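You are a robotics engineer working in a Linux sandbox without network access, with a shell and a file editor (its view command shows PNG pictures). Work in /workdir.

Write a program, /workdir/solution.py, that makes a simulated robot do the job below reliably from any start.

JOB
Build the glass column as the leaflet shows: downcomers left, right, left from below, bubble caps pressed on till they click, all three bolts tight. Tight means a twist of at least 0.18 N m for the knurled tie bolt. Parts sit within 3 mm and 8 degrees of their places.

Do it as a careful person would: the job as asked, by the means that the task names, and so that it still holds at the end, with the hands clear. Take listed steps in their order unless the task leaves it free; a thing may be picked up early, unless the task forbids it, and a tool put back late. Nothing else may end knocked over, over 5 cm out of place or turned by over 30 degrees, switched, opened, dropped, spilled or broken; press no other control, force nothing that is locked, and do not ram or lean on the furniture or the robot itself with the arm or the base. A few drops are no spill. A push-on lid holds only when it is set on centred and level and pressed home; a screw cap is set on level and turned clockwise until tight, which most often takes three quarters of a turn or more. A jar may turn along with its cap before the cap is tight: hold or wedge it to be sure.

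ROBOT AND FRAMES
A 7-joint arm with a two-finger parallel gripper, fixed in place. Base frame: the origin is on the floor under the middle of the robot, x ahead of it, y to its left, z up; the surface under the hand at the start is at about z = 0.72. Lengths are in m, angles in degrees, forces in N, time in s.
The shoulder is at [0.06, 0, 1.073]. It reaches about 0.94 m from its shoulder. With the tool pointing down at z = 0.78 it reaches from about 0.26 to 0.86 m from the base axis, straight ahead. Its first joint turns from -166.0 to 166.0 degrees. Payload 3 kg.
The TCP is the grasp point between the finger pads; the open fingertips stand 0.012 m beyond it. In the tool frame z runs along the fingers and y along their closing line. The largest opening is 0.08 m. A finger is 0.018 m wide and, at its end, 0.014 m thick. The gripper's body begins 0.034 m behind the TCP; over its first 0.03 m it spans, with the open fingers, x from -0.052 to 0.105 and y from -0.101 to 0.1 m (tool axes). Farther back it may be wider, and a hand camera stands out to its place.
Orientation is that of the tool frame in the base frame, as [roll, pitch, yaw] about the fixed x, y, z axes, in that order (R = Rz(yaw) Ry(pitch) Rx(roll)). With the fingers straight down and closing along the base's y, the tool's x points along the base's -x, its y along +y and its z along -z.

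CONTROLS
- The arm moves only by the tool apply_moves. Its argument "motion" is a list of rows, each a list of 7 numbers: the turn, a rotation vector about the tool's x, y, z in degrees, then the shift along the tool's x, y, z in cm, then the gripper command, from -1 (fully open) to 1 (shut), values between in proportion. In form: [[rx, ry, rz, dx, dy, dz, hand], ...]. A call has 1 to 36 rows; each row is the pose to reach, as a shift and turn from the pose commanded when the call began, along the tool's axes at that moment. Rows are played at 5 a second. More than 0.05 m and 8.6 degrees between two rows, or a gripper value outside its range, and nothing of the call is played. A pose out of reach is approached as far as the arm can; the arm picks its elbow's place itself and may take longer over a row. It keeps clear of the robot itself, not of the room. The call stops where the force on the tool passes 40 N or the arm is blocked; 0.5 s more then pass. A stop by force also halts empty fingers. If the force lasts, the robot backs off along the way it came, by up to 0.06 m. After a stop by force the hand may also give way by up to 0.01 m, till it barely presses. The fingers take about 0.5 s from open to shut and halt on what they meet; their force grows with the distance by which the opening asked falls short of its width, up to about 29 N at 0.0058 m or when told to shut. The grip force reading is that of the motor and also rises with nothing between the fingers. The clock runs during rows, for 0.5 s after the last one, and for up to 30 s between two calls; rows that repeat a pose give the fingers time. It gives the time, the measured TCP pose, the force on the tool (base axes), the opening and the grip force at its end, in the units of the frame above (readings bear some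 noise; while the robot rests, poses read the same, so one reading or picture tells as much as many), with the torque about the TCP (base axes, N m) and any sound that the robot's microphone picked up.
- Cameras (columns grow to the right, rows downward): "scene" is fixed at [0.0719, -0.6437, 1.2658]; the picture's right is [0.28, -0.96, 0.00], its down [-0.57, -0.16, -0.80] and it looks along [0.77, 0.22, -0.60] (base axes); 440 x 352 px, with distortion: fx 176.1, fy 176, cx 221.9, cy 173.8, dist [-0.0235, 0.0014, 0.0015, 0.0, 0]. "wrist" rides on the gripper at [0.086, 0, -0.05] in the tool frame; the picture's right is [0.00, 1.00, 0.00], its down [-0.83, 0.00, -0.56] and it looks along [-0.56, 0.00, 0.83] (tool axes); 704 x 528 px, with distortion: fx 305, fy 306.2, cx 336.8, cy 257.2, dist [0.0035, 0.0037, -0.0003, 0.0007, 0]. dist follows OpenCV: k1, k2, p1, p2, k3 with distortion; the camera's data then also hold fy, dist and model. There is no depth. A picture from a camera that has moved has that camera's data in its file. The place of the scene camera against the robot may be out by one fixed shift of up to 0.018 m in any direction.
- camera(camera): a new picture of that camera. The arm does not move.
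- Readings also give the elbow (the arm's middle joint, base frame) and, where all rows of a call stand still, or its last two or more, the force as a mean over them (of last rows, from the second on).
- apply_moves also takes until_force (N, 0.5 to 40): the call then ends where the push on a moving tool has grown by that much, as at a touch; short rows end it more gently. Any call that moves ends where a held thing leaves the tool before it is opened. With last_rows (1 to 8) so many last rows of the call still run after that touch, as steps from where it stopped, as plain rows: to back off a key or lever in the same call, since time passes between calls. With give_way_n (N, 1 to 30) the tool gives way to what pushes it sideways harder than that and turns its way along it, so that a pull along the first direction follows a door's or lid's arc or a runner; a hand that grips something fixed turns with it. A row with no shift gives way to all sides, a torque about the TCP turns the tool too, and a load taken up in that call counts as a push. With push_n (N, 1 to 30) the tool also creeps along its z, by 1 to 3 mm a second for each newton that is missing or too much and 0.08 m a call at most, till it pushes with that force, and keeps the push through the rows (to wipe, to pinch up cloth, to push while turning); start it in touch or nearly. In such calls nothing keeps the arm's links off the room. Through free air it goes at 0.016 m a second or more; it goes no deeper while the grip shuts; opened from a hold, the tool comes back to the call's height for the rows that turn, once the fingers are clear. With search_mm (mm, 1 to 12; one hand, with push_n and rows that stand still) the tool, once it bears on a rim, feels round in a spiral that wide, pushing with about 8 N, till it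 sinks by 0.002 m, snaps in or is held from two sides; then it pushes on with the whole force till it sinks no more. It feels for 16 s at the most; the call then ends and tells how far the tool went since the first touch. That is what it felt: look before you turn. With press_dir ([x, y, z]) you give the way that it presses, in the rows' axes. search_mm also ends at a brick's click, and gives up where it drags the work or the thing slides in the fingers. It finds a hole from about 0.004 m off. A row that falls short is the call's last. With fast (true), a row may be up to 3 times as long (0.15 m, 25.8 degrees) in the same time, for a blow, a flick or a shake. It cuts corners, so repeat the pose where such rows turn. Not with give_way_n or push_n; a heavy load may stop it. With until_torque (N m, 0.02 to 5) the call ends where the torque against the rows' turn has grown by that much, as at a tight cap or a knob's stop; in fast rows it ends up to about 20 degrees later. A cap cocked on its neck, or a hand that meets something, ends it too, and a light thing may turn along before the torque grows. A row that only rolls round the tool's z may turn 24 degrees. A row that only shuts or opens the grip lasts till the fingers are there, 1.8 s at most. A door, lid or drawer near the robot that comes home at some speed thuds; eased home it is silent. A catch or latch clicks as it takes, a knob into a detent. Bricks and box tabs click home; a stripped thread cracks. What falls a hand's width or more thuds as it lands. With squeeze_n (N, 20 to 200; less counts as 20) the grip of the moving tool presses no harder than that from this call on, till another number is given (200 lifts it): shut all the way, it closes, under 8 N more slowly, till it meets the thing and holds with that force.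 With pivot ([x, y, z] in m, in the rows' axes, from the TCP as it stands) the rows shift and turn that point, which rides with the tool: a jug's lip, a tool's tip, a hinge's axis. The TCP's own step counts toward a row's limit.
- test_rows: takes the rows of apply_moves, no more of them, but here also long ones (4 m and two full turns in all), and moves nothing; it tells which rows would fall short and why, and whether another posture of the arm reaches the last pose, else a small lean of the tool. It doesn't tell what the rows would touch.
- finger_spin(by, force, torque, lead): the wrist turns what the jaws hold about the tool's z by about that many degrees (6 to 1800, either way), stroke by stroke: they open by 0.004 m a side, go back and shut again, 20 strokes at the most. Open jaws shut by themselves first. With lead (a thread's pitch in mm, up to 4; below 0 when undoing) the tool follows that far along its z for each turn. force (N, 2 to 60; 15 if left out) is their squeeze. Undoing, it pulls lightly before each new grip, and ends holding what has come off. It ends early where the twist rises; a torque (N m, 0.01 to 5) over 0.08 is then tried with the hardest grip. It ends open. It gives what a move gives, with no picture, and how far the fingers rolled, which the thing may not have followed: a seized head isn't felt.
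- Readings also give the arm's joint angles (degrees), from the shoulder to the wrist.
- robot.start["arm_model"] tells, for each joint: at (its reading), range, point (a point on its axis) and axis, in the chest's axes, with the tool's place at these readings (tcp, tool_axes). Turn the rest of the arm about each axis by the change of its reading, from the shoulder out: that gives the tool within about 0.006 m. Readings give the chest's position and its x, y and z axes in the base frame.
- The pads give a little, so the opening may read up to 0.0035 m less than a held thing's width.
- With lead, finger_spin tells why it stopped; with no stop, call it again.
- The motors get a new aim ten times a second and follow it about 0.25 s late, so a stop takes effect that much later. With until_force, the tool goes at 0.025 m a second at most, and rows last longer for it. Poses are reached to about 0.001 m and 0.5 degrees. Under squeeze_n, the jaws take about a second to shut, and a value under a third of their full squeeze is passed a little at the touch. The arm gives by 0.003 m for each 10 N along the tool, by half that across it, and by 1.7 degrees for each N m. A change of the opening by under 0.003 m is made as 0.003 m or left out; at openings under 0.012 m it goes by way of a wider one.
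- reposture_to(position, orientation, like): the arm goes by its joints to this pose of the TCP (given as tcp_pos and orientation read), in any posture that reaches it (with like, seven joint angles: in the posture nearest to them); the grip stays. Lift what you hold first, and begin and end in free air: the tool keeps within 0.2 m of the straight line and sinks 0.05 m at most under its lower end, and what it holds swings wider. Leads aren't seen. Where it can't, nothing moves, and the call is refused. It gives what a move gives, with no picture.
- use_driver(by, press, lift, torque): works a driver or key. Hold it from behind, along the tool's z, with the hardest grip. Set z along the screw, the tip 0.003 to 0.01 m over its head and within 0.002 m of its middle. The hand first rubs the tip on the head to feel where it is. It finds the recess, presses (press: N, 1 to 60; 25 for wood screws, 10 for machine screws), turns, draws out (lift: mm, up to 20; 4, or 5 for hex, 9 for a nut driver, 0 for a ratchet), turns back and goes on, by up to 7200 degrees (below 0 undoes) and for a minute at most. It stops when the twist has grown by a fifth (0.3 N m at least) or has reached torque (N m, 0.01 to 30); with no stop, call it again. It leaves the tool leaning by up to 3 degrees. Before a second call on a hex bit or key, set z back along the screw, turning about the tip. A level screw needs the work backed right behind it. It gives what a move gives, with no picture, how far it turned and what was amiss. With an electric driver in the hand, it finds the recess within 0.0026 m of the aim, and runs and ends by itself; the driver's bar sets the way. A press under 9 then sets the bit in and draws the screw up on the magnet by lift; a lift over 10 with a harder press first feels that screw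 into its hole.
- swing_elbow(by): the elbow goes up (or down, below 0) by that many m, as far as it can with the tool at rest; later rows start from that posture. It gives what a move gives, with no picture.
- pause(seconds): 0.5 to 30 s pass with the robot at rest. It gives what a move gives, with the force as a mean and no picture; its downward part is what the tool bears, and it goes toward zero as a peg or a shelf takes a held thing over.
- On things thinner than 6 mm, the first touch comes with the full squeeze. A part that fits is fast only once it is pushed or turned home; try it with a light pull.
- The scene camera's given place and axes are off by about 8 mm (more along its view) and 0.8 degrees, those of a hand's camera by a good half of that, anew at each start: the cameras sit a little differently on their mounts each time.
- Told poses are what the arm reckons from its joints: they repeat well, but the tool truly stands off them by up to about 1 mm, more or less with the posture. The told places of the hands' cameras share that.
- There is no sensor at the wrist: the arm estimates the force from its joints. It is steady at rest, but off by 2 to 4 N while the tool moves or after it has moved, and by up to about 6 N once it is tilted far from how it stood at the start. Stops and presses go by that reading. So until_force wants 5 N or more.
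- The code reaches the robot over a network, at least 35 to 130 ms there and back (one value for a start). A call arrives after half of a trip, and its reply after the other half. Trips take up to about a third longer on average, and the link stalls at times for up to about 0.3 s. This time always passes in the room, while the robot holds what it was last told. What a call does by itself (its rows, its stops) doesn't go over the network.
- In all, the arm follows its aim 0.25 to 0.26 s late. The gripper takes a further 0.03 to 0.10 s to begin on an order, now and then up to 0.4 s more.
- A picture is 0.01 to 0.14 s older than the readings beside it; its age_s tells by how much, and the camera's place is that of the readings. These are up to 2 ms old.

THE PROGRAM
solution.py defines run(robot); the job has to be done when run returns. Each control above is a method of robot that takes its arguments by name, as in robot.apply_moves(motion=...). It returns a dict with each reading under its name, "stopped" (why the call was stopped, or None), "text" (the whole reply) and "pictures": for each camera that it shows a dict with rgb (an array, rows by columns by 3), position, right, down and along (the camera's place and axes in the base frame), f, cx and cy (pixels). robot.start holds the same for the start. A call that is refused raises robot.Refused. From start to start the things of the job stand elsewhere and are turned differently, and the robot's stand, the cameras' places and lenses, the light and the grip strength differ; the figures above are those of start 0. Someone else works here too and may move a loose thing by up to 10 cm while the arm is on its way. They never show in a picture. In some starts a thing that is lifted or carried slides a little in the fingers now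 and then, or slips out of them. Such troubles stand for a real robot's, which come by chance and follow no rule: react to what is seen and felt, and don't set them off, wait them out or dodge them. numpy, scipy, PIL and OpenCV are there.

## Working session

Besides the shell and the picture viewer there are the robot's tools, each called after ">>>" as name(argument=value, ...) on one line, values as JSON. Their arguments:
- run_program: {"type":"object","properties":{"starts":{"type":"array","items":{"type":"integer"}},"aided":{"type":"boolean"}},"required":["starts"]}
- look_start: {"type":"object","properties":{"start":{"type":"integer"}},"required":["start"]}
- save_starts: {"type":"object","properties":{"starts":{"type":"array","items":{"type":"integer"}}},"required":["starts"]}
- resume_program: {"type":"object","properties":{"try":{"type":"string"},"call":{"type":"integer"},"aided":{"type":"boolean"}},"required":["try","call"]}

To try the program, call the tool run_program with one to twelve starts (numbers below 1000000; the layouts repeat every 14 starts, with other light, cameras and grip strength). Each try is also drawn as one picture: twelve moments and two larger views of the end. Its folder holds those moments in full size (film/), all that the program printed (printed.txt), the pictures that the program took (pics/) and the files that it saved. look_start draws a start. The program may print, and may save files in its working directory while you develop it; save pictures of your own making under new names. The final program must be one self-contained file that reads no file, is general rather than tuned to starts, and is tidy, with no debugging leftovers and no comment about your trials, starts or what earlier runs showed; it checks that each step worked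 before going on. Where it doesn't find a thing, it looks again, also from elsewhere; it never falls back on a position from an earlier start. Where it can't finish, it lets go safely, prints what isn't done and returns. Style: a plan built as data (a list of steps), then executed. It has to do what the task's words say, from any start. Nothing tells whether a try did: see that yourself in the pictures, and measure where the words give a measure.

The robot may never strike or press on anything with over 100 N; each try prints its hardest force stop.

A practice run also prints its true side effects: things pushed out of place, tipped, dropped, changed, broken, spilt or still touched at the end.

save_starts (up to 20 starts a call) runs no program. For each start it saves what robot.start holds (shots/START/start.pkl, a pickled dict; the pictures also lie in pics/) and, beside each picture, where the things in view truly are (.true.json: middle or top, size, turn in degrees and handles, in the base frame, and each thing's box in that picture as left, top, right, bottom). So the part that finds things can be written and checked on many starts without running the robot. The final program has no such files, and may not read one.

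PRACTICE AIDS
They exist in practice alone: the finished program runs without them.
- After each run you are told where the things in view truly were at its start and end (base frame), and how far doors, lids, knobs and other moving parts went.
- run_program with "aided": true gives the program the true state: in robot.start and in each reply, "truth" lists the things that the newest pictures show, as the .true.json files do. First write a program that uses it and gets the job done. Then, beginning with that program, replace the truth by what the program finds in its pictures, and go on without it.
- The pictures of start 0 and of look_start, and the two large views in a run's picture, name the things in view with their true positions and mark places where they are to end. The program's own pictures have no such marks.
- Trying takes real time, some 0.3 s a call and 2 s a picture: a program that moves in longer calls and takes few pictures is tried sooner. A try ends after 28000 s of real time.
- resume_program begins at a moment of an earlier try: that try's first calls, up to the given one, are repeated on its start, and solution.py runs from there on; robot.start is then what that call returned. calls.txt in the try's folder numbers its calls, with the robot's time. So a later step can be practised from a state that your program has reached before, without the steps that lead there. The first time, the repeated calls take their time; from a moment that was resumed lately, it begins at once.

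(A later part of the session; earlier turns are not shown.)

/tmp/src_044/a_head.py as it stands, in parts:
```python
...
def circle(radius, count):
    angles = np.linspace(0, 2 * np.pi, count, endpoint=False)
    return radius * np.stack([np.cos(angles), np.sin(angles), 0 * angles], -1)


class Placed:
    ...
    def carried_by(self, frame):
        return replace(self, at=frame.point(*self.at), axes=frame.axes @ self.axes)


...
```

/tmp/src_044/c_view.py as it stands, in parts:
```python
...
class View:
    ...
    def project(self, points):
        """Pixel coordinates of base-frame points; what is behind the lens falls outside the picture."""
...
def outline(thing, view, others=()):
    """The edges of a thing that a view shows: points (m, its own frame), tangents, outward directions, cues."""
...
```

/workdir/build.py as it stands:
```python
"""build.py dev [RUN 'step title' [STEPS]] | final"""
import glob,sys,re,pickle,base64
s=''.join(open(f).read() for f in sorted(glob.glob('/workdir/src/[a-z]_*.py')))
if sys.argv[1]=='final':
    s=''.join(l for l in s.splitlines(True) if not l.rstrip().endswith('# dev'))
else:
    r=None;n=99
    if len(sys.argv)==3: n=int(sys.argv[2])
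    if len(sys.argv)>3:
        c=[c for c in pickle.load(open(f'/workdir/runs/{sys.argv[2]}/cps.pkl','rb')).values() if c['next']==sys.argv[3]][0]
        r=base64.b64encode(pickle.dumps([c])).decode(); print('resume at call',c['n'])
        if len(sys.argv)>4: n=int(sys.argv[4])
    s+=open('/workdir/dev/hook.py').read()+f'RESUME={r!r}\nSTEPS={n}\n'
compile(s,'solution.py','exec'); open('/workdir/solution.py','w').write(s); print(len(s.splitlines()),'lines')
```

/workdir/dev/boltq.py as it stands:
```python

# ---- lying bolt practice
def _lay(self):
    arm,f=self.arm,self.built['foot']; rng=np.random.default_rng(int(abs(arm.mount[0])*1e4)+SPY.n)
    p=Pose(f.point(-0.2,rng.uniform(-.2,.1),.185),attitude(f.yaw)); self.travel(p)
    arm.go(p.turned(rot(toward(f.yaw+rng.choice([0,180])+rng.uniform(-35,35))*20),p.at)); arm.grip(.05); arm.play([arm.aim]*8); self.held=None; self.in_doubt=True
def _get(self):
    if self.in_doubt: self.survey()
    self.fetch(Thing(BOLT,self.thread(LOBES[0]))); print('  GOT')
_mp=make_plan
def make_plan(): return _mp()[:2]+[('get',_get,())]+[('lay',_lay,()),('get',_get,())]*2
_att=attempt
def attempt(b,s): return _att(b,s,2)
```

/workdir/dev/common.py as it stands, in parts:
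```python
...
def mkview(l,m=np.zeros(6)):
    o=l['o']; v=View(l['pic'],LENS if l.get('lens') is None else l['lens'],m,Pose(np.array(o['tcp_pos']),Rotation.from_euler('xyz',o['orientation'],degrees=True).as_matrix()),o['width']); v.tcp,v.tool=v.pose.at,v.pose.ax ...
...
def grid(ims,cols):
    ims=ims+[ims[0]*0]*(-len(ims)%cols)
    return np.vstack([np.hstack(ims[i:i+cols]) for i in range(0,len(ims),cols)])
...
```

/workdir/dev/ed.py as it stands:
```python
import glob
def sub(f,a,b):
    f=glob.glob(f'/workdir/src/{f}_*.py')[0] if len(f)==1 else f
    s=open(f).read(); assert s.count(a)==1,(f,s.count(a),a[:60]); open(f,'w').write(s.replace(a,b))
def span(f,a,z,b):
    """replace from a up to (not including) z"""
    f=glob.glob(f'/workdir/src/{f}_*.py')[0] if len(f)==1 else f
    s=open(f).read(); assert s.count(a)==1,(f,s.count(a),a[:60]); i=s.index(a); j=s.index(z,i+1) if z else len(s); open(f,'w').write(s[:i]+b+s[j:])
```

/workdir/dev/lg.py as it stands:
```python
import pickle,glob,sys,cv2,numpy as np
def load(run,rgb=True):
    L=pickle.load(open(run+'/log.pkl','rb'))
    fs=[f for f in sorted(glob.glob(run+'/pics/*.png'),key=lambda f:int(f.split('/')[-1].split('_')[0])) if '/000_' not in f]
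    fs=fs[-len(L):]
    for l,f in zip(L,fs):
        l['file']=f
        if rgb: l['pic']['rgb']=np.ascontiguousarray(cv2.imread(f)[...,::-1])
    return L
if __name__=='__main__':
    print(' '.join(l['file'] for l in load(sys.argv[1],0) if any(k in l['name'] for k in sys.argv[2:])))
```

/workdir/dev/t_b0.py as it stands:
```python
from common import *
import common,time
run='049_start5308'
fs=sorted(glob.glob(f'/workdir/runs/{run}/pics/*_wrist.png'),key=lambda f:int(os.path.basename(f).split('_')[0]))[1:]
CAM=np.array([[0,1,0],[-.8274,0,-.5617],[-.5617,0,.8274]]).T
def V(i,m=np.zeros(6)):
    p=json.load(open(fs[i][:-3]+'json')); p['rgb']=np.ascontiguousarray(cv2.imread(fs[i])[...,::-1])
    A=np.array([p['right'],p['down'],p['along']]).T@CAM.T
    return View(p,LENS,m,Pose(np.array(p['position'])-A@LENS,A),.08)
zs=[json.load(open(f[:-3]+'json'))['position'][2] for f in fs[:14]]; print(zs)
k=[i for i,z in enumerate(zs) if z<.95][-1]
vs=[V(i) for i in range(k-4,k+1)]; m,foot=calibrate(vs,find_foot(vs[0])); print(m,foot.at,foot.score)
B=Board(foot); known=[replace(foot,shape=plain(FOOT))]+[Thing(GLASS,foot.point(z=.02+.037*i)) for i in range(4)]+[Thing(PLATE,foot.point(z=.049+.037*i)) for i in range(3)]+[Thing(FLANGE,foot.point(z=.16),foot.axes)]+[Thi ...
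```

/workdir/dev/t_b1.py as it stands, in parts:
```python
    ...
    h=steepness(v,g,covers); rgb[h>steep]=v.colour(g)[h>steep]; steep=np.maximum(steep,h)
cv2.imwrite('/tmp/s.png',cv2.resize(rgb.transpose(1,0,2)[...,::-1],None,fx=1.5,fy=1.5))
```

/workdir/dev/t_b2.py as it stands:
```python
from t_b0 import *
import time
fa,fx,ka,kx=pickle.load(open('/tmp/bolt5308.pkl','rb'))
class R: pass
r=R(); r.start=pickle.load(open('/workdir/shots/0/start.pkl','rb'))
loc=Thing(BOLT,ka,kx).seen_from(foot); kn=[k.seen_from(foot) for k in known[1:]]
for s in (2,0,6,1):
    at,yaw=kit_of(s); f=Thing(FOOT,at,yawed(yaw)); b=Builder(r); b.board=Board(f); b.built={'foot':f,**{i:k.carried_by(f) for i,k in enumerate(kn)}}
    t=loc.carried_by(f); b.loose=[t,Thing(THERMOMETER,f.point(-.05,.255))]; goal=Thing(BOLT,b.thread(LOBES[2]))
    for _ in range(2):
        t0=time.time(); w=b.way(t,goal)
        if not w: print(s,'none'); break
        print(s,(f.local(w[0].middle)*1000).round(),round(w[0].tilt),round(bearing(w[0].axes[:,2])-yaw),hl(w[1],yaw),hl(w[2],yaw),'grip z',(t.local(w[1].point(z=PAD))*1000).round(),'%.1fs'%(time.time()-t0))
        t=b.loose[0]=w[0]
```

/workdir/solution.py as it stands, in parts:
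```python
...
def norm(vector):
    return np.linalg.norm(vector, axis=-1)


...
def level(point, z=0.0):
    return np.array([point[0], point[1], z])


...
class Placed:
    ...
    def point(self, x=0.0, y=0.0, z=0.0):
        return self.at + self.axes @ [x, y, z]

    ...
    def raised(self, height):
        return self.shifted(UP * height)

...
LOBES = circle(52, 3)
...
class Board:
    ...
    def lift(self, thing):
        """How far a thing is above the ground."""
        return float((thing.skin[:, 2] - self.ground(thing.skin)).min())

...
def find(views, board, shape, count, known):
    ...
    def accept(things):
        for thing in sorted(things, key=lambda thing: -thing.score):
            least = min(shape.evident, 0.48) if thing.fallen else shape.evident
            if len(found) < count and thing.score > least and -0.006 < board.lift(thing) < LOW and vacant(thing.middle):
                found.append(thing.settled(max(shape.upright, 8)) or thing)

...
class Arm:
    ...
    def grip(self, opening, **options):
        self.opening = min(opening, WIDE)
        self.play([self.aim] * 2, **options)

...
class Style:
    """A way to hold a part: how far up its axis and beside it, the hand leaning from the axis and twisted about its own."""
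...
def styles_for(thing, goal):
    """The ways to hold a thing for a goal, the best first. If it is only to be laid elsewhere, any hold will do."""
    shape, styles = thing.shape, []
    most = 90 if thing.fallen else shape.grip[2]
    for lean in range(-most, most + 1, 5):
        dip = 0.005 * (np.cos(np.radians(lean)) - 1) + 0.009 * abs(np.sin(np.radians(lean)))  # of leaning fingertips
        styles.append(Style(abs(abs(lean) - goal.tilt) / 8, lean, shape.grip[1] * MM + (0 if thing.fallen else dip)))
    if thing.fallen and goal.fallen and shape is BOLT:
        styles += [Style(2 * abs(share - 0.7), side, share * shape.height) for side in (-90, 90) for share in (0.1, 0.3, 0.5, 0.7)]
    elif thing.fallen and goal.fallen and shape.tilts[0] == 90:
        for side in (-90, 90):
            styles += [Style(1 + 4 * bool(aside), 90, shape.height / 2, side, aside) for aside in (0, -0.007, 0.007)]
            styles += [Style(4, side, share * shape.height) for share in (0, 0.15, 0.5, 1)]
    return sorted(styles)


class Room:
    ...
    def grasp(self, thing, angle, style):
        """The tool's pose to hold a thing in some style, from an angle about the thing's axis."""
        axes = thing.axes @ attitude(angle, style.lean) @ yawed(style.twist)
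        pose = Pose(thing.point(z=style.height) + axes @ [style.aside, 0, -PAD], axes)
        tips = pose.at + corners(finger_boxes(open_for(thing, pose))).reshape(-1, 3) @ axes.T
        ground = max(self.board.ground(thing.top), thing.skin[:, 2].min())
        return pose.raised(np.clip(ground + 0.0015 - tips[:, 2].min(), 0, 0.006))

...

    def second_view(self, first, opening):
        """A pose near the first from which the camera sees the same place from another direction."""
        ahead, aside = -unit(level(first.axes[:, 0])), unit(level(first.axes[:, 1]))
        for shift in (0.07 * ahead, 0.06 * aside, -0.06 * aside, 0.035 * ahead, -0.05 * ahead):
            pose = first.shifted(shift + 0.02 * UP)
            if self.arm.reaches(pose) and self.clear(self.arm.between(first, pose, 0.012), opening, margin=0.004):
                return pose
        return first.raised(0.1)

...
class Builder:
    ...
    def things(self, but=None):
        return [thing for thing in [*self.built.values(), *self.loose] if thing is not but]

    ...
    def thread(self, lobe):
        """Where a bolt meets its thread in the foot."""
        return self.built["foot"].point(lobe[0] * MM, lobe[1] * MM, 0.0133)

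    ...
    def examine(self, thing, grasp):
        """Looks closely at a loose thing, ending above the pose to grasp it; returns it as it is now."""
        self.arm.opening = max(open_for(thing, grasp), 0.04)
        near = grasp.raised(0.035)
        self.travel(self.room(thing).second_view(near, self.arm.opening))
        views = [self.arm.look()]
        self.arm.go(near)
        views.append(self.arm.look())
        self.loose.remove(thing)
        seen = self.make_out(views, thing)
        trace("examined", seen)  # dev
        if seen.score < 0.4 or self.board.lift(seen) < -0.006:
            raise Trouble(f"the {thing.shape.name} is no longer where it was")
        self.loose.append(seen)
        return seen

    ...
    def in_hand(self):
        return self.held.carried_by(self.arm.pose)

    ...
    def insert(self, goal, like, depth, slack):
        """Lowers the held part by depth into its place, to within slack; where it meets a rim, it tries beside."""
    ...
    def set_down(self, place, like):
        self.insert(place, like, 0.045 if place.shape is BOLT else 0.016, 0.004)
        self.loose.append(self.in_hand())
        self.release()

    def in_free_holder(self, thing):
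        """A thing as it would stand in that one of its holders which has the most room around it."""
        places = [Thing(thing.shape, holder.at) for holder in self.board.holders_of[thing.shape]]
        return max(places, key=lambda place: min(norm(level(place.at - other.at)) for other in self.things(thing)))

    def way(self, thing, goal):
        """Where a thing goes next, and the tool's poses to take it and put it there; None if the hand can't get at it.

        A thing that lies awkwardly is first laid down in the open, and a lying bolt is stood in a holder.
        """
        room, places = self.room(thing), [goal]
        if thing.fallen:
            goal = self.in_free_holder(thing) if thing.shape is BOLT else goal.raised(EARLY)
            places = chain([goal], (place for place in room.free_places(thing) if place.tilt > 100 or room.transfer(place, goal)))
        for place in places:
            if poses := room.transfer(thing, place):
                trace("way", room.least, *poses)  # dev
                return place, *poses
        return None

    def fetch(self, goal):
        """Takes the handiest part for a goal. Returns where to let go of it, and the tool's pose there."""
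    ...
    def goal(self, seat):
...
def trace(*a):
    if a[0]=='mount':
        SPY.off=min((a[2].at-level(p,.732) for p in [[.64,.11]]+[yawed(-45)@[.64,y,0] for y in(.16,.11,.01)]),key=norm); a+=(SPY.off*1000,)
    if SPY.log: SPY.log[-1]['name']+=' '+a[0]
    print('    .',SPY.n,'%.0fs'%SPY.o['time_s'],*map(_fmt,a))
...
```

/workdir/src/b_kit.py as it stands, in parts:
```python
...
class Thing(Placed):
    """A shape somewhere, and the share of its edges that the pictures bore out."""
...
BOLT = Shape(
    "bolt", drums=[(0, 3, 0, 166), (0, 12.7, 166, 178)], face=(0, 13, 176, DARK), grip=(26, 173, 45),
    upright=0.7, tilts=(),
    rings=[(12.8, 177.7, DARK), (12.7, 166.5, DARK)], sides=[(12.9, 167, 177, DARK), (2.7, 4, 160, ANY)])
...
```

```bash
cd /workdir; for s in 1 2; do echo == $s; sed -n '/^lay/,$p' runs/050_start$s/trace.txt | grep -v " foot \|survey" | cut -c1-190 | head -40; done
```

```text
== 1
lay
   ! call 48 None {'heard': 'thud'} [0.44, 0.0939, 0.9182] [-1.4, -1.2, -0.6] 0.0504
get
    . 69 0s swing_elbow -31.5 -31.5 [-0.1 -0.1 -0.1] [0. 0. 0.] 0.0801 0.0801 None
    . 73 115s way 0.03 h30 l-0 h45 l-0
    . 77 134s examined bolt[769.8,-135.1,733.7] s88 t0.0 err[-0.3,-0.3,0.9] T0 y0/-90;
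    . 77 134s way 0.02 h30 l-0 h45 l-0
    . 82 141s in hand bolt[769.5,-134.4,783.4] s78 t0.3 err[-0.1,0.3,0.7] T0 y-0/-90; bolt[769.5,-134.4,783.8] s78 t0.3 err[-0.1,0.3,1.0] T0 y-0/-90;
  GOT
lay
   ! call 85 None {'heard': 'thud'} [0.44, 0.1757, 0.9176] [-0.5, -2.5, -0.5] 0.0501
get
    . 102 0s swing_elbow -34.4 -34.4 [ 0.   0.4 -0.1] [0.1 0.  0. ] 0.0801 0.0801 None
    . 105 0s swing_elbow -41.0 -20.1 [ 0.5  0.1 -0.3] [ 0.2 -0.1  0. ] 0.0801 0.0801 None
    . 133 229s way 0.03 h30 l-0 h60 l-0
    . 137 249s examined bolt[770.1,-220.0,732.9] s87 t0.0 err[310.0,-331.3,93.2] T87 y-0/-40;
    . 137 249s way 0.01 h30 l0 h60 l-0
    . 142 256s in hand bolt[770.2,-220.2,783.5] s72 t0.1 err[310.0,-331.5,143.7] T87 y0/-40; bolt[770.2,-220.2,783.3] s72 t0.1 err[310.0,-331.5,143.6] T87 y0/-40;
  GOT
the column is built
== 2
lay
   ! call 48 stopped in row 4: the held thing left the tool; the commanded pose is now the measured one {'heard': 'thud'} [0.3639, -0.2588, 0.9158] [-0.1, -2.4, 1.9] 0.0
  stopped in row 4: the held thing left the tool
lay
get
    . 74 0s swing_elbow -30.9 -31.0 [0.2 0.1 0.1] [0. 0. 0.] 0.08 0.08 None
    . 78 121s way 0.03 h-15 l0 h0 l-0
    . 82 139s examined bolt[449.1,-639.9,731.2] s78 t0.0 err[22.3,-407.2,93.0] T87 y-0/132;
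    . 82 139s way 0.01 h-15 l-0 h0 l-0
    . 87 147s in hand bolt[448.3,-640.1,782.0] s65 t0.2 err[21.8,-407.4,143.8] T87 y0/132; bolt[448.3,-640.1,781.8] s65 t0.2 err[21.8,-407.4,143.6] T87 y0/132;
  GOT
lay
   ! call 90 None {'heard': 'thud'} [0.3112, -0.3101, 0.9159] [0.3, -1.8, 1.2] 0.0502
get
    . 107 0s swing_elbow -31.3 -15.0 [0.2 0.3 0.2] [0.2 0.  0. ] 0.08 0.08 None
    . 137 233s way 13.31 h23 l-39 h-7 l45
    . 141 258s examined bolt[348.3,-274.3,720.6] s66 t85.8 err[1.6,-3.2,-0.2] T87 y-55/132;
    . 141 258s way 12.32 h24 l-39 h-7 l45
    . 146 265s in hand bolt[349.1,-276.1,771.3] s0 t86.0 err[-0.6,-1.9,11.3] T79 y-55/-179; bolt[349.1,-276.1,771.3] s0 t86.0 err[-0.6,-1.9,11.3] T79 y-55/-179;
    . 148 270s in hand bolt[508.4,-580.0,791.5] s0 t0.0 err[-13.4,-1.3,-0.7] T9 y-15/-175; bolt[508.4,-580.0,791.5] s0 t0.0 err[-13.4,-1.3,-0.7] T9 y-15/-175;
    . 149 272s lined up [ 0.2  -0.29  5.3 ]
    . 152 278s lowered [ 0.41  0.03 -0.1 ] [ 2.  -0.5 -0.8]
   ! call 153 None {'heard': 'thud'} [0.4984, -0.5783, 0.9093] [0.7, 1.0, 0.5] 0.0358
    . 154 280s way 0.01 h-0 l-0 h15 l-0
    . 158 284s examined bolt[515.1,-570.6,740.9] s15 t0.0 err[19.3,-26.8,90.7] T87 y-15/-76;
  the bolt is no longer where it was
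get
    . 177 0s swing_elbow -34.9 -22.0 [ 0.3 -0.9 -0.2] [0.1 0.1 0. ] 0.0797 0.0797 None
    . 203 357s way 9.04 h13 l-3 h-135 l-3
    . 207 381s examined bolt[583.6,-528.0,741.0] s64 t88.9 err[0.4,-1.1,3.5] T87 y-74/-76;
    . 207 381s way 8.53 h11 l-1 h-135 l-3
   ! call 211 stopped in row 4: the held thing left the tool; the commanded pose is now the measured one {} [0.4617, -0.5517, 0.7896] [0.9, -0.6, 0.0] 0.0
  stopped in row 4: the held thing left the tool
not done: get
```

```bash
cd /workdir; for s in 6 13; do echo == $s; sed -n '/^lay/,$p' runs/050_start$s/trace.txt | grep -v " foot \|survey\|swing_el" | sed 's/; bolt.*//' | cut -c1-170 | grep -A14 "t8[0-9]\.\|t9[0-9]\." | head -24; done; for s in 1 2 6 13; do grep survey runs/050_start$s/trace.txt | while read l; do echo -n "$(echo $l | cut -d' ' -f2):$(echo $l | grep -o 'bolt[^;]*;' | grep -v ' t0.0' | sed 's/.*\] s/s/; s/ T.*//' | tr '\n' ' ') "; done; echo; done; cd dev; python - <<'E'
from common import *
ims=[]
for s in (2,6,13):
    L=[l for l in load(f'../runs/050_start{s}',0) if l['held'] and l['held'][2][2,2]>-.98][:3]
    for l in L:
        l['pic']['rgb']=im=np.ascontiguousarray(cv2.imread(l['file'])[...,::-1]); v=mkview(l,l['mount']); t=Thing(BOLT,*l['held'][1:]).carried_by(v.pose)
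        p=v.project(t.at); im=im.copy(); cv2.circle(im,(int(p[0]),int(p[1])),2,(255,0,0),-1); im=im[:,230:450].copy(); cv2.putText(im,f"{s}:{l['n']}",(3,520),0,.5,(255,0,255)); ims.append(im)
cv2.imwrite('/tmp/s.png',np.hstack(ims)[...,::-1])
E
```

```text
== 6
    . 137 251s examined bolt[210.7,-395.1,715.2] s71 t83.8 err[1.6,-0.4,-3.3] T87 y-50/132;
  the bolt is no longer where it was
get
    . 183 326s way 11.69 h31 l-36 h-46 l50
    . 187 349s examined bolt[209.8,-393.6,717.2] s74 t84.2 err[1.2,0.4,-2.0] T87 y-51/132;
    . 187 349s way 10.06 h29 l-34 h-46 l50
    . 192 356s in hand bolt[209.9,-393.7,766.4] s78 t84.2 err[1.3,0.3,-1.7] T87 y-51/132
    . 194 362s in hand bolt[377.3,-711.2,793.0] s43 t0.2 err[1.4,-1.0,0.9] T2 y-75/120
    . 197 366s lined up [-0.13  0.81  5.29]
    . 198 368s lowered [-0.12  0.16 45.6 ] [-0.3 -0.6  2.7]
    . 200 369s in hand bolt[376.8,-708.9,791.9] s52 t0.3 err[1.7,-1.4,-0.2] T3 y-75/120
    . 203 373s lined up [-0.71  0.09  5.09]
    . 204 375s lowered [-0.52 -0.64 45.6 ] [0.  0.4 1.4]
    . 206 376s in hand bolt[377.0,-709.9,791.8] s45 t0.3 err[1.9,-1.4,0.7] T3 y-75/120
    . 207 377s lined up [-1.11  0.79  4.29]
    . 208 379s lowered [-0.24 -0.55 46.4 ] [0.2 0.2 1.6]
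    . 210 380s in hand bolt[376.7,-709.5,791.2] s50 t0.3 err[2.6,-2.0,0.1] T3 y-75/120
    . 213 384s lined up [ 0.39 -0.11  6.39]
    . 214 386s lowered [ 0.3   0.06 44.51] [ 0.9 -1.1  0. ]
  the bolt does not go into its place
    . 218 395s in hand bolt[209.8,-394.2,775.5] s87 t84.0 err[1.0,0.0,-3.3] T87 y-50/129
    . 221 399s lined up [-39.27 -22.    44.65]
    . 224 404s lowered [ 0.09 -0.86 -0.2 ] [2.2 1.6 0.7]
not done: get
== 13
    . 79 134s examined bolt[365.1,-297.0,732.2] s64 t89.2 err[-0.0,-1.1,3.7] T87 y-33/152;
    . 79 134s way 16.69 h-123 l-38 h-108 l50
    . 84 142s in hand bolt[366.4,-298.0,782.2] s68 t89.1 err[1.2,-1.1,3.8] T86 y-33/153
    . 86 147s in hand bolt[546.9,-542.3,793.9] s48 t0.4 err[3.7,3.2,-0.8] T2 y-0/-155
    . 88 149s lined up [ 0.38 -0.45  5.19]
    . 89 151s lowered [ 0.11  0.16 44.65] [0.6 0.7 3.8]
    . 91 152s in hand bolt[546.0,-544.3,793.5] s48 t0.2 err[4.0,3.1,-1.2] T3 y-0/-155
    . 94 156s lined up [-1.07  0.3   4.83]
    . 95 158s lowered [-0.09 -0.44 44.55] [0.9 0.5 0.8]
    . 97 159s in hand bolt[545.0,-543.6,793.5] s46 t0.3 err[3.5,3.2,-0.2] T3 y-0/-155
    . 99 161s lined up [0.69 0.41 3.99]
    . 100 163s lowered [ 0.65  0.17 45.44] [0.4 0.2 1. ]
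    . 102 164s in hand bolt[546.6,-543.5,792.7] s48 t0.2 err[3.8,2.8,-1.0] T3 y-0/-155
    . 105 168s lined up [-0.31 -1.19  5.59]
    . 106 170s lowered [ 0.37  0.46 43.45] [-0.4  0.9 -0.4]
  the bolt does not go into its place
    . 110 177s in hand bolt[364.5,-296.5,792.0] s60 t89.0 err[1.5,-1.6,2.9] T87 y-33/153
    . 113 181s lined up [24.4  37.79 48.82]
    . 116 186s lowered [-0.28 -0.74  0.56] [-1.2 -1.5  3.1]
get
    . 141 223s way 16.75 h-121 l-32 h-93 l55
    . 145 245s examined bolt[363.3,-296.7,735.1] s61 t90.3 err[1.2,-1.4,5.0] T87 y-33/153;
    . 145 245s way 18.90 h-123 l-29 h-108 l60
    . 150 252s in hand bolt[365.5,-296.6,786.4] s60 t90.4 err[1.4,-1.3,7.1] T86 y-33/154
36: 73:s71 t85.3 err[0.7,0.1,-1.2]  111:s70 t84.7 err[-0.5,0.3,-2.5]  133: 
37: 78:s79 t86.2 err[1.5,-2.7,-0.1]  115: 137:s84 t85.9 err[1.6,-2.0,-0.9] s83 t86.1 err[-90.5,-45.7,0.5]  181:s75 t89.4 err[-159.5,265.0,-7.8]  203:s76 t86.9 err[0.2,2.8,2.0]  
37: 74:s70 t86.4 err[0.5,-0.1,-0.2]  111:s55 t83.2 err[-0.3,1.4,-0.4]  133:s75 t85.1 err[0.7,0.1,-1.6]  161:s69 t85.5 err[1.5,-1.0,-1.3]  183:s69 t85.5 err[1.7,-1.5,-1.3]  
37: 75:s75 t86.2 err[0.1,-1.1,-0.3]  141:s78 t88.7 err[-0.4,-0.2,2.9]  
```

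View /tmp/s.png

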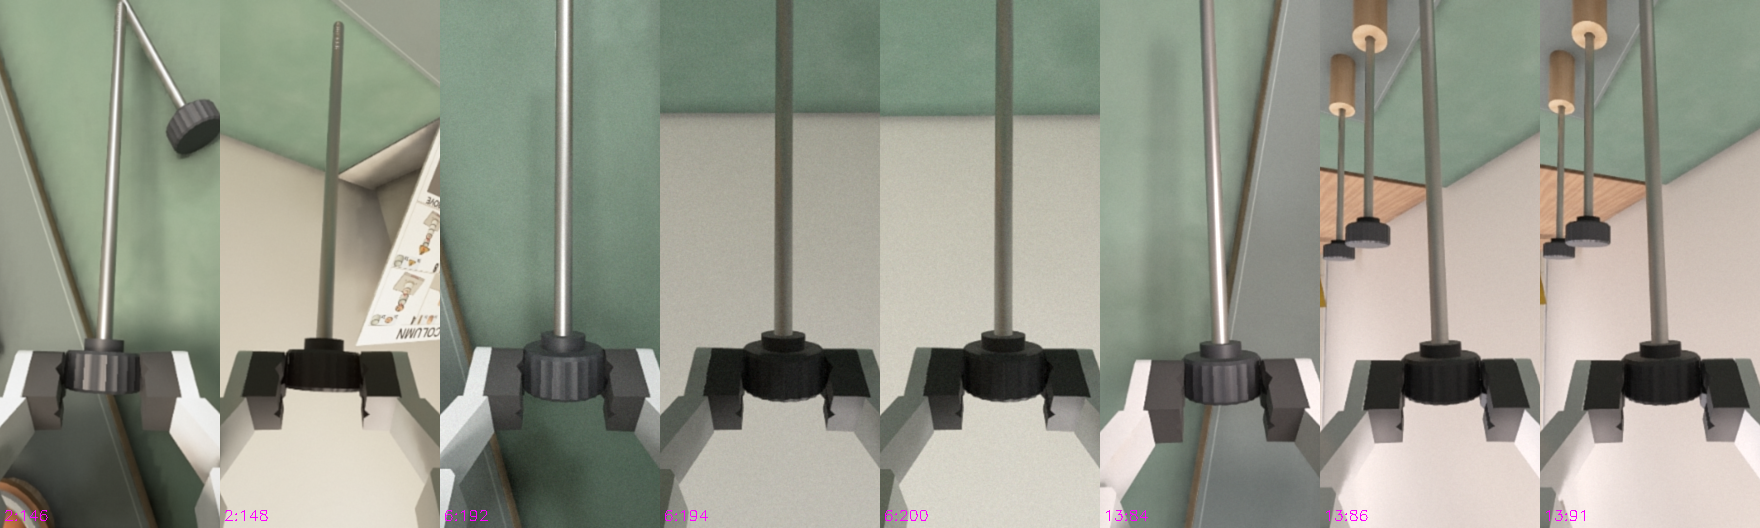

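```bash
cd /workdir/dev; cat > /tmp/e3.py <<'E'
import sys; sys.path.insert(0,'/workdir/dev')
from ed import *
sub('f','''    if thing.fallen and goal.fallen and shape is BOLT:
        styles += [Style(2 * abs(share - 0.7), side, share * shape.height) for side in (-90, 90) for share in (0.1, 0.3, 0.5, 0.7)]
    elif thing.fallen''','''    if thing.fallen''')
sub('f','''    most = 90 if thing.fallen else shape.grip[2]
''','''    if thing.fallen and shape is BOLT:
        holds = product((90, -90), (0.12, 0.08, 0.05, 0.02)) if goal.fallen else [(55, 0.08), (60, 0.08)]
        return sorted(Style(20 * (0.12 - height), lean, height) for lean, height in holds)
    most = 90 if thing.fallen else shape.grip[2]
''')
sub('f','''    def second_view(self, first, opening):''','''    def second_view(self, first, opening, sideways=False):''')
sub('f','''0.035 * ahead, -0.05 * ahead):''','''0.035 * ahead, -0.05 * ahead)[sideways:]:''')
sub('g','''second_view(near, self.arm.opening))''','''second_view(near, self.arm.opening, sideways=thing.shape is BOLT and thing.fallen))''')
sub('g','''        self.insert(place, like, 0.045 if place.shape is BOLT else 0.016, 0.004)
        self.loose.append(self.in_hand())
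''','''        depth, drop = (0.045, self.board.lift(place)) if place.shape is BOLT and not place.fallen else (0.016, 0)
        self.insert(place, like, depth - drop, 0.004)
        self.loose.append(self.in_hand().raised(-drop))
''')
span('g','''    def in_free_holder''','''    def way(''','''    def in_free_holder(self, bolt):
        """A bolt as it would be half way down the holder that has the most room around it."""
        places = [Thing(BOLT, holder.middle) for holder in self.board.holders_of[BOLT]]
        return max(places, key=lambda place: min(norm(level(place.at - other.at)) for other in self.things(bolt)))

''')
sub('/workdir/dev/boltq.py','''    self.fetch(Thing(BOLT,self.thread(LOBES[0]))); print('  GOT')''','''    w=self.way
    if self.surveys>1 and any(t.shape is BOLT and t.fallen for t in self.loose):
        keep=[t for t in self.loose if t.shape is BOLT and not t.fallen]; self.way=lambda t,g:None if t in keep else w(t,g)
    try: self.fetch(Thing(BOLT,self.built['foot'].point(.13,-.4))); print('  GOT')
    finally: vars(self).pop('way',0)''')
sub('/workdir/dev/boltq.py','''f.point(-0.2,rng.uniform(-.2,.1),.185)''','''f.point(-0.18,rng.uniform(-.3,-.1),.185)''')
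sub('/workdir/dev/boltq.py','''rng.uniform(-35,35))*20''','''rng.uniform(-15,15))*20''')
E
python /tmp/e3.py; python t_b2.py | tail -8; cd ..; python build.py dev; cat dev/boltq.py >> solution.py
```

```text
2 [ 30. 300.   8.] 87 90 h120 l4 h90 l3 grip z [-1. -3. 20.] 0.5s
2 [ 130. -330.  111.] 0 45 h90 l-32 h30 l55 grip z [-3. -0. 80.] 0.1s
0 [  60. -300.    8.] 87 90 h120 l4 h90 l3 grip z [-1. -3. 20.] 0.5s
0 [ 130. -330.  111.] 0 45 h90 l-27 h60 l60 grip z [-2.  0. 80.] 0.1s
6 [ 90. 300.   8.] 87 90 h119 l4 h90 l3 grip z [-2. -6. 20.] 0.5s
6 [ 130. -330.  111.] 0 45 h90 l-32 h30 l55 grip z [-3. -0. 80.] 0.1s
1 [ 30. 300.   8.] 87 90 h120 l4 h90 l3 grip z [-1. -3. 20.] 0.5s
1 [ 130. -330.  111.] 0 0 h90 l-27 h30 l60 grip z [-2.  0. 80.] 0.1s
1609 lines
```

```bash
cd /workdir/dev; python - <<'E'
from ed import *
sub('f','''tips[:, 2].min(), 0, 0.006))''','''tips[:, 2].min(), 0, 0.003 if thing.shape is BOLT else 0.006))''')
E
python t_b2.py | tail -8; cd ..; python build.py dev; cat dev/boltq.py >> solution.py; cat > dev/bt.sh <<'E'
for d in /workdir/runs/$1_start*; do echo == ${d##*start}; sed -n "/^${2:-lay}/,\$p" $d/trace.txt | grep -v " foot \|survey\|swing_el\|lined up\|^lay\|^get\|thud\|review\|trued\|on top\|^fit" | grep -v "examined.* t0.0\|in hand.* T0 \|way [0-9]\.[0-9]* h[-0-9]* l-\?[01] h[-0-9]* l-\?[01]$" | sed 's/; bolt.*//; s/bolt\[[^]]*\]//; s/ y-\?[0-9]*\/.*//; s/^ *\. //' | cut -c1-110 | head -${3:-30} | tr '\n' '|'; echo; done
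E
```

```text
2 [ 30. 300.   8.] 87 90 h120 l4 h90 l3 grip z [-1. -3. 20.] 0.5s
2 [ 130. -330.  111.] 0 45 h90 l-32 h30 l55 grip z [-3. -0. 80.] 0.1s
0 [  60. -300.    8.] 87 90 h120 l4 h90 l3 grip z [-1. -3. 20.] 0.5s
0 [ 130. -330.  111.] 0 45 h90 l-27 h60 l60 grip z [-2.  0. 80.] 0.1s
6 [ 90. 300.   8.] 87 90 h119 l4 h90 l3 grip z [-1. -3. 20.] 0.5s
6 [ 130. -330.  111.] 0 45 h90 l-32 h30 l55 grip z [-3. -0. 80.] 0.1s
1 [ 30. 300.   8.] 87 90 h120 l4 h90 l3 grip z [-1. -3. 20.] 0.6s
1 [ 130. -330.  111.] 0 0 h90 l-27 h30 l60 grip z [-2.  0. 80.] 0.1s
1609 lines
```

>>> run_program(starts=[1,2,13], aided=true)

```text
start 1: the program ran to its end; ended at 241 s after 137 calls; force stops 0; side effects: none; picture: runs/051_start1/film.png
truly, at the start (base frame, m): sight glass middle [0.769, 0.495, 0.749], turned 77.0 degrees; bubble plate middle [0.77, 0.28, 0.75], turned 90.0 degrees; brass downcomer middle [0.595, -0.04, 0.75], turned -90.0 degrees; sight glass middle [0.765, 0.38, 0.749], turned -90.0 degrees; bubble plate middle [0.68, 0.28, 0.75], turned -90.0 degrees; brass downcomer middle [0.595, -0.095, 0.75], turned -90.0 degrees; sight glass middle [0.654, 0.527, 0.749], turned 134.0 degrees; bubble plate middle [0.59, 0.28, 0.75], turned 90.0 degrees; brass downcomer middle [0.595, -0.15, 0.75], turned -90.0 degrees; sight glass middle [0.64, 0.424, 0.749], turned -154.0 degrees; three-lobed head flange middle [0.648, -0.235, 0.757], turned -90.0 degrees; dial thermometer middle [0.812, 0.043, 0.751], turned -88.0 degrees; bubble cap middle [0.749, -0.011, 0.741], turned -17.0 degrees; bubble cap middle [0.64, -0.094, 0.741], turned -168.0 degrees; bubble cap middle [0.738, -0.177, 0.741], turned -37.0 degrees; knurled tie bolt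 middle [0.77, -0.05, 0.821], turned -90.0 degrees
truly, at the end (base frame, m): sight glass middle [0.769, 0.495, 0.749], turned 77.0 degrees; bubble plate middle [0.77, 0.28, 0.75], turned 90.0 degrees; brass downcomer middle [0.595, -0.04, 0.75], turned -90.0 degrees; sight glass middle [0.765, 0.38, 0.749], turned -90.0 degrees; bubble plate middle [0.68, 0.28, 0.75], turned -90.0 degrees; brass downcomer middle [0.595, -0.095, 0.75], turned -90.0 degrees; sight glass middle [0.654, 0.527, 0.749], turned 134.0 degrees; bubble plate middle [0.59, 0.28, 0.75], turned 90.0 degrees; brass downcomer middle [0.595, -0.15, 0.75], turned -90.0 degrees; sight glass middle [0.64, 0.424, 0.749], turned -154.0 degrees; three-lobed head flange middle [0.648, -0.235, 0.757], turned -90.0 degrees; bubble cap middle [0.64, -0.094, 0.741], turned -168.0 degrees; bubble cap middle [0.738, -0.177, 0.741], turned -37.0 degrees; knurled tie bolt middle [0.77, -0.135, 0.821], turned -90.0 degrees; knurled tie bolt middle [0.478, -0.19, 0.728], turned 7.0 degrees; column foot middle [0.645, 0.11, 0.744], turned -90.0 degrees
 GOT | the bolt does not go into its place | the bolt is no longer where it was |not done: get, lay, get

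start 2: the program ran to its end; ended at 381 s after 212 calls; force stops 0; side effects: flute bolt is still touched; picture: runs/051_start2/film.png
truly, at the start (base frame, m): sight glass middle [0.904, -0.207, 0.749], turned -37.0 degrees; bubble plate middle [0.742, -0.346, 0.75], turned 45.0 degrees; brass downcomer middle [0.392, -0.449, 0.75], turned -135.0 degrees; sight glass middle [0.825, -0.284, 0.749], turned -114.0 degrees; bubble plate middle [0.679, -0.283, 0.75], turned -135.0 degrees; brass downcomer middle [0.354, -0.488, 0.75], turned -135.0 degrees; sight glass middle [0.785, -0.092, 0.749], turned -75.0 degrees; bubble plate middle [0.615, -0.219, 0.75], turned 45.0 degrees; brass downcomer middle [0.315, -0.527, 0.75], turned -135.0 degrees; sight glass middle [0.739, -0.202, 0.749], turned -135.0 degrees; three-lobed head flange middle [0.292, -0.624, 0.757], turned -135.0 degrees; dial thermometer middle [0.676, -0.158, 0.751], turned -51.0 degrees; bubble cap middle [0.435, -0.491, 0.741], turned -135.0 degrees; bubble cap middle [0.396, -0.53, 0.741], turned -135.0 degrees; bubble cap middle [0.357, -0.569, 0.741], turned -135.0 degrees; knurled tie bolt middle [0.509, -0.58, 0.821], turned -135.0 degrees
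truly, at the end (base frame, m): sight glass middle [0.904, -0.207, 0.749], turned -37.0 degrees; bubble plate middle [0.742, -0.346, 0.75], turned 45.0 degrees; brass downcomer middle [0.392, -0.449, 0.75], turned -135.0 degrees; sight glass middle [0.825, -0.284, 0.749], turned -114.0 degrees; bubble plate middle [0.679, -0.283, 0.75], turned -135.0 degrees; brass downcomer middle [0.354, -0.488, 0.75], turned -135.0 degrees; sight glass middle [0.785, -0.092, 0.749], turned -75.0 degrees; bubble plate middle [0.615, -0.219, 0.75], turned 45.0 degrees; brass downcomer middle [0.315, -0.527, 0.75], turned -135.0 degrees; sight glass middle [0.739, -0.202, 0.749], turned -135.0 degrees; three-lobed head flange middle [0.292, -0.624, 0.757], turned -135.0 degrees; dial thermometer middle [0.676, -0.158, 0.751], turned -51.0 degrees; bubble cap middle [0.435, -0.491, 0.741], turned -135.0 degrees; bubble cap middle [0.396, -0.53, 0.741], turned -135.0 degrees; bubble cap middle [0.357, -0.569, 0.741], turned -135.0 degrees; knurled tie bolt middle [0.509, -0.58, 0.821], turned -135.0 degrees
 GOT | the hand can't get at the bolt | GOT | GOT |the column is built

start 13: the program ran to its end; ended at 386 s after 212 calls; force stops 0; side effects: flute bolt is still touched; picture: runs/051_start13/film.png
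truly, at the start (base frame, m): sight glass middle [0.912, -0.17, 0.749], turned -135.0 degrees; bubble plate middle [0.778, -0.311, 0.75], turned 45.0 degrees; brass downcomer middle [0.428, -0.414, 0.75], turned -135.0 degrees; sight glass middle [0.845, -0.237, 0.749], turned -135.0 degrees; bubble plate middle [0.714, -0.247, 0.75], turned -135.0 degrees; brass downcomer middle [0.389, -0.453, 0.75], turned -135.0 degrees; sight glass middle [0.821, -0.052, 0.749], turned -100.0 degrees; bubble plate middle [0.651, -0.184, 0.75], turned 45.0 degrees; brass downcomer middle [0.35, -0.491, 0.75], turned -135.0 degrees; sight glass middle [0.758, -0.144, 0.749], turned 100.0 degrees; three-lobed head flange middle [0.327, -0.589, 0.757], turned -135.0 degrees; dial thermometer middle [0.6, -0.511, 0.751], turned 44.0 degrees; bubble cap middle [0.471, -0.44, 0.741], turned 33.0 degrees; bubble cap middle [0.431, -0.495, 0.741], turned -135.0 degrees; bubble cap middle [0.392, -0.534, 0.741], turned -135.0 degrees; knurled tie bolt middle [0.545, -0.544, 0.821], turned -135.0 degrees
truly, at the end (base frame, m): sight glass middle [0.912, -0.17, 0.749], turned -135.0 degrees; bubble plate middle [0.778, -0.311, 0.75], turned 45.0 degrees; brass downcomer middle [0.428, -0.414, 0.75], turned -135.0 degrees; sight glass middle [0.845, -0.237, 0.749], turned -135.0 degrees; bubble plate middle [0.714, -0.247, 0.75], turned -135.0 degrees; brass downcomer middle [0.389, -0.453, 0.75], turned -135.0 degrees; sight glass middle [0.821, -0.052, 0.749], turned -100.0 degrees; bubble plate middle [0.651, -0.184, 0.75], turned 45.0 degrees; brass downcomer middle [0.35, -0.491, 0.75], turned -135.0 degrees; sight glass middle [0.758, -0.144, 0.749], turned 100.0 degrees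; three-lobed head flange middle [0.327, -0.589, 0.757], turned -135.0 degrees; dial thermometer middle [0.6, -0.511, 0.751], turned 44.0 degrees; bubble cap middle [0.471, -0.44, 0.741], turned 33.0 degrees; bubble cap middle [0.431, -0.495, 0.741], turned -135.0 degrees; bubble cap middle [0.392, -0.534, 0.741], turned -135.0 degrees; knurled tie bolt middle [0.545, -0.544, 0.821], turned -135.0 degrees
 GOT | the bolt is no longer where it was | GOT | GOT |the column is built
```

```bash
cd /workdir; sh dev/bt.sh 051
```

```text
== 1
74 116s way 10.06 h-89 l-26 h46 l60|78 136s examined  s84 t85.9 err[-3.6,1.2,-0.4] T87|78 136s way 9.80 h-86 l-26 h46 l60|83 144s in hand  s0 t86.1 err[-0.1,1.3,-0.9] T87|85 150s in hand  s0 t0.2 err[1.4,1.3,-0.6] T1|87 154s lowered [-0.43 -0.46 22.24] [-0.6 -0.3  1.3]|89 155s in hand  s0 t0.3 err[0.9,0.5,-0.6] T1|91 158s lowered [-0.23 -0.46 22.04] [ 1.1 -1.1  0.6]|93 159s in hand  s0 t0.0 err[0.6,1.5,-0.1] T1|96 163s lowered [ 0.82 -0.29 23.27] [-1.4  0.   2.6]|98 164s in hand  s0 t0.0 err[1.0,0.8,0.0] T1|100 168s lowered [ 0.62 -0.13 21.02] [ 0.7 -0.3  2.1]|  the bolt does not go into its place|103 175s in hand  s0 t85.9 err[0.2,1.1,-0.2] T87|105 180s lowered [ 0.09 -0.1  -0.4 ] [-0.2  0.8  4.7]|132 220s way 7.47 h-87 l-34 h34 l55|136 240s examined  s0 t89.3 err[2.3,-2.5,6.3] T87|  the bolt is no longer where it was|not done: get, lay, get|
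== 13
75 112s way 8.34 h55 l-5 h-90 l-3|79 133s examined  s62 t84.0 err[-278.6,150.7,-96.3] T0|  the bolt is no longer where it was|  GOT|185 328s way 11.46 h-129 l-26 h-10 l60|189 350s examined  s100 t85.8 err[-276.2,147.4,-93.9] T0|189 350s way 12.07 h-129 l-26 h-10 l60|200 370s lowered [ 0.51  0.04 -0.63] [0.6 0.7 2. ]|206 377s examined  s76 t1.1 err[-118.8,-120.4,-0.0] T0|  GOT|the column is built|
== 2
  the hand can't get at the bolt|119 204s way 0.66 h-30 l5 h-45 l5|123 223s way 0.65 h-30 l5 h-45 l5|  GOT|181 318s way 9.49 h31 l-31 h15 l55|185 340s examined  s71 t86.1 err[-254.8,166.0,-93.5] T0|185 340s way 9.88 h32 l-26 h15 l60|195 356s lowered [-0.21  0.09 22.52] [-0.3  0.6  2.1]|200 363s lowered [ 0.69  0.19 -0.78] [-1.1 -0.6  0.7]|202 366s way 0.67 h-30 l5 h-45 l5|206 372s examined  s77 t1.2 err[-119.1,-122.1,-0.5] T0|206 372s way 0.72 h-75 l4 h-75 l5|  GOT|the column is built|
```

```bash
cd /workdir/dev; python - <<'E'
from common import *
ims=[]
for s,ns in ((1,(76,78,83,85,93)),(1,(134,136)),(13,(77,79)),(2,(192,))):
    L=load(f'../runs/051_start{s}',0)
    for l in [min(L,key=lambda l:abs(l['n']-n)) for n in ns]:
        l['pic']['rgb']=im=np.ascontiguousarray(cv2.imread(l['file'])[...,::-1]); v=mkview(l,l['mount']); im=im.copy()
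        if l['held']:
            t=Thing(BOLT,*l['held'][1:]).carried_by(v.pose); P=outline(t,v)[0]
            for p in v.project(np.vstack([t.at+P@t.axes.T,t.at])): cv2.circle(im,(int(p[0]*16),int(p[1]*16)),14,(255,0,0),-1,cv2.LINE_AA,4)
            im=cv2.resize(im[60:380,177:497],(340,340))
        else: im=cv2.resize(im[:,72:600],(340,340),interpolation=cv2.INTER_AREA)
        cv2.putText(im,f"{s}:{l['n']}",(3,330),0,.5,(255,0,255)); ims.append(im)
cv2.imwrite('/tmp/s.png',grid(ims,5)[...,::-1])
E
```

```text
(no output)
```

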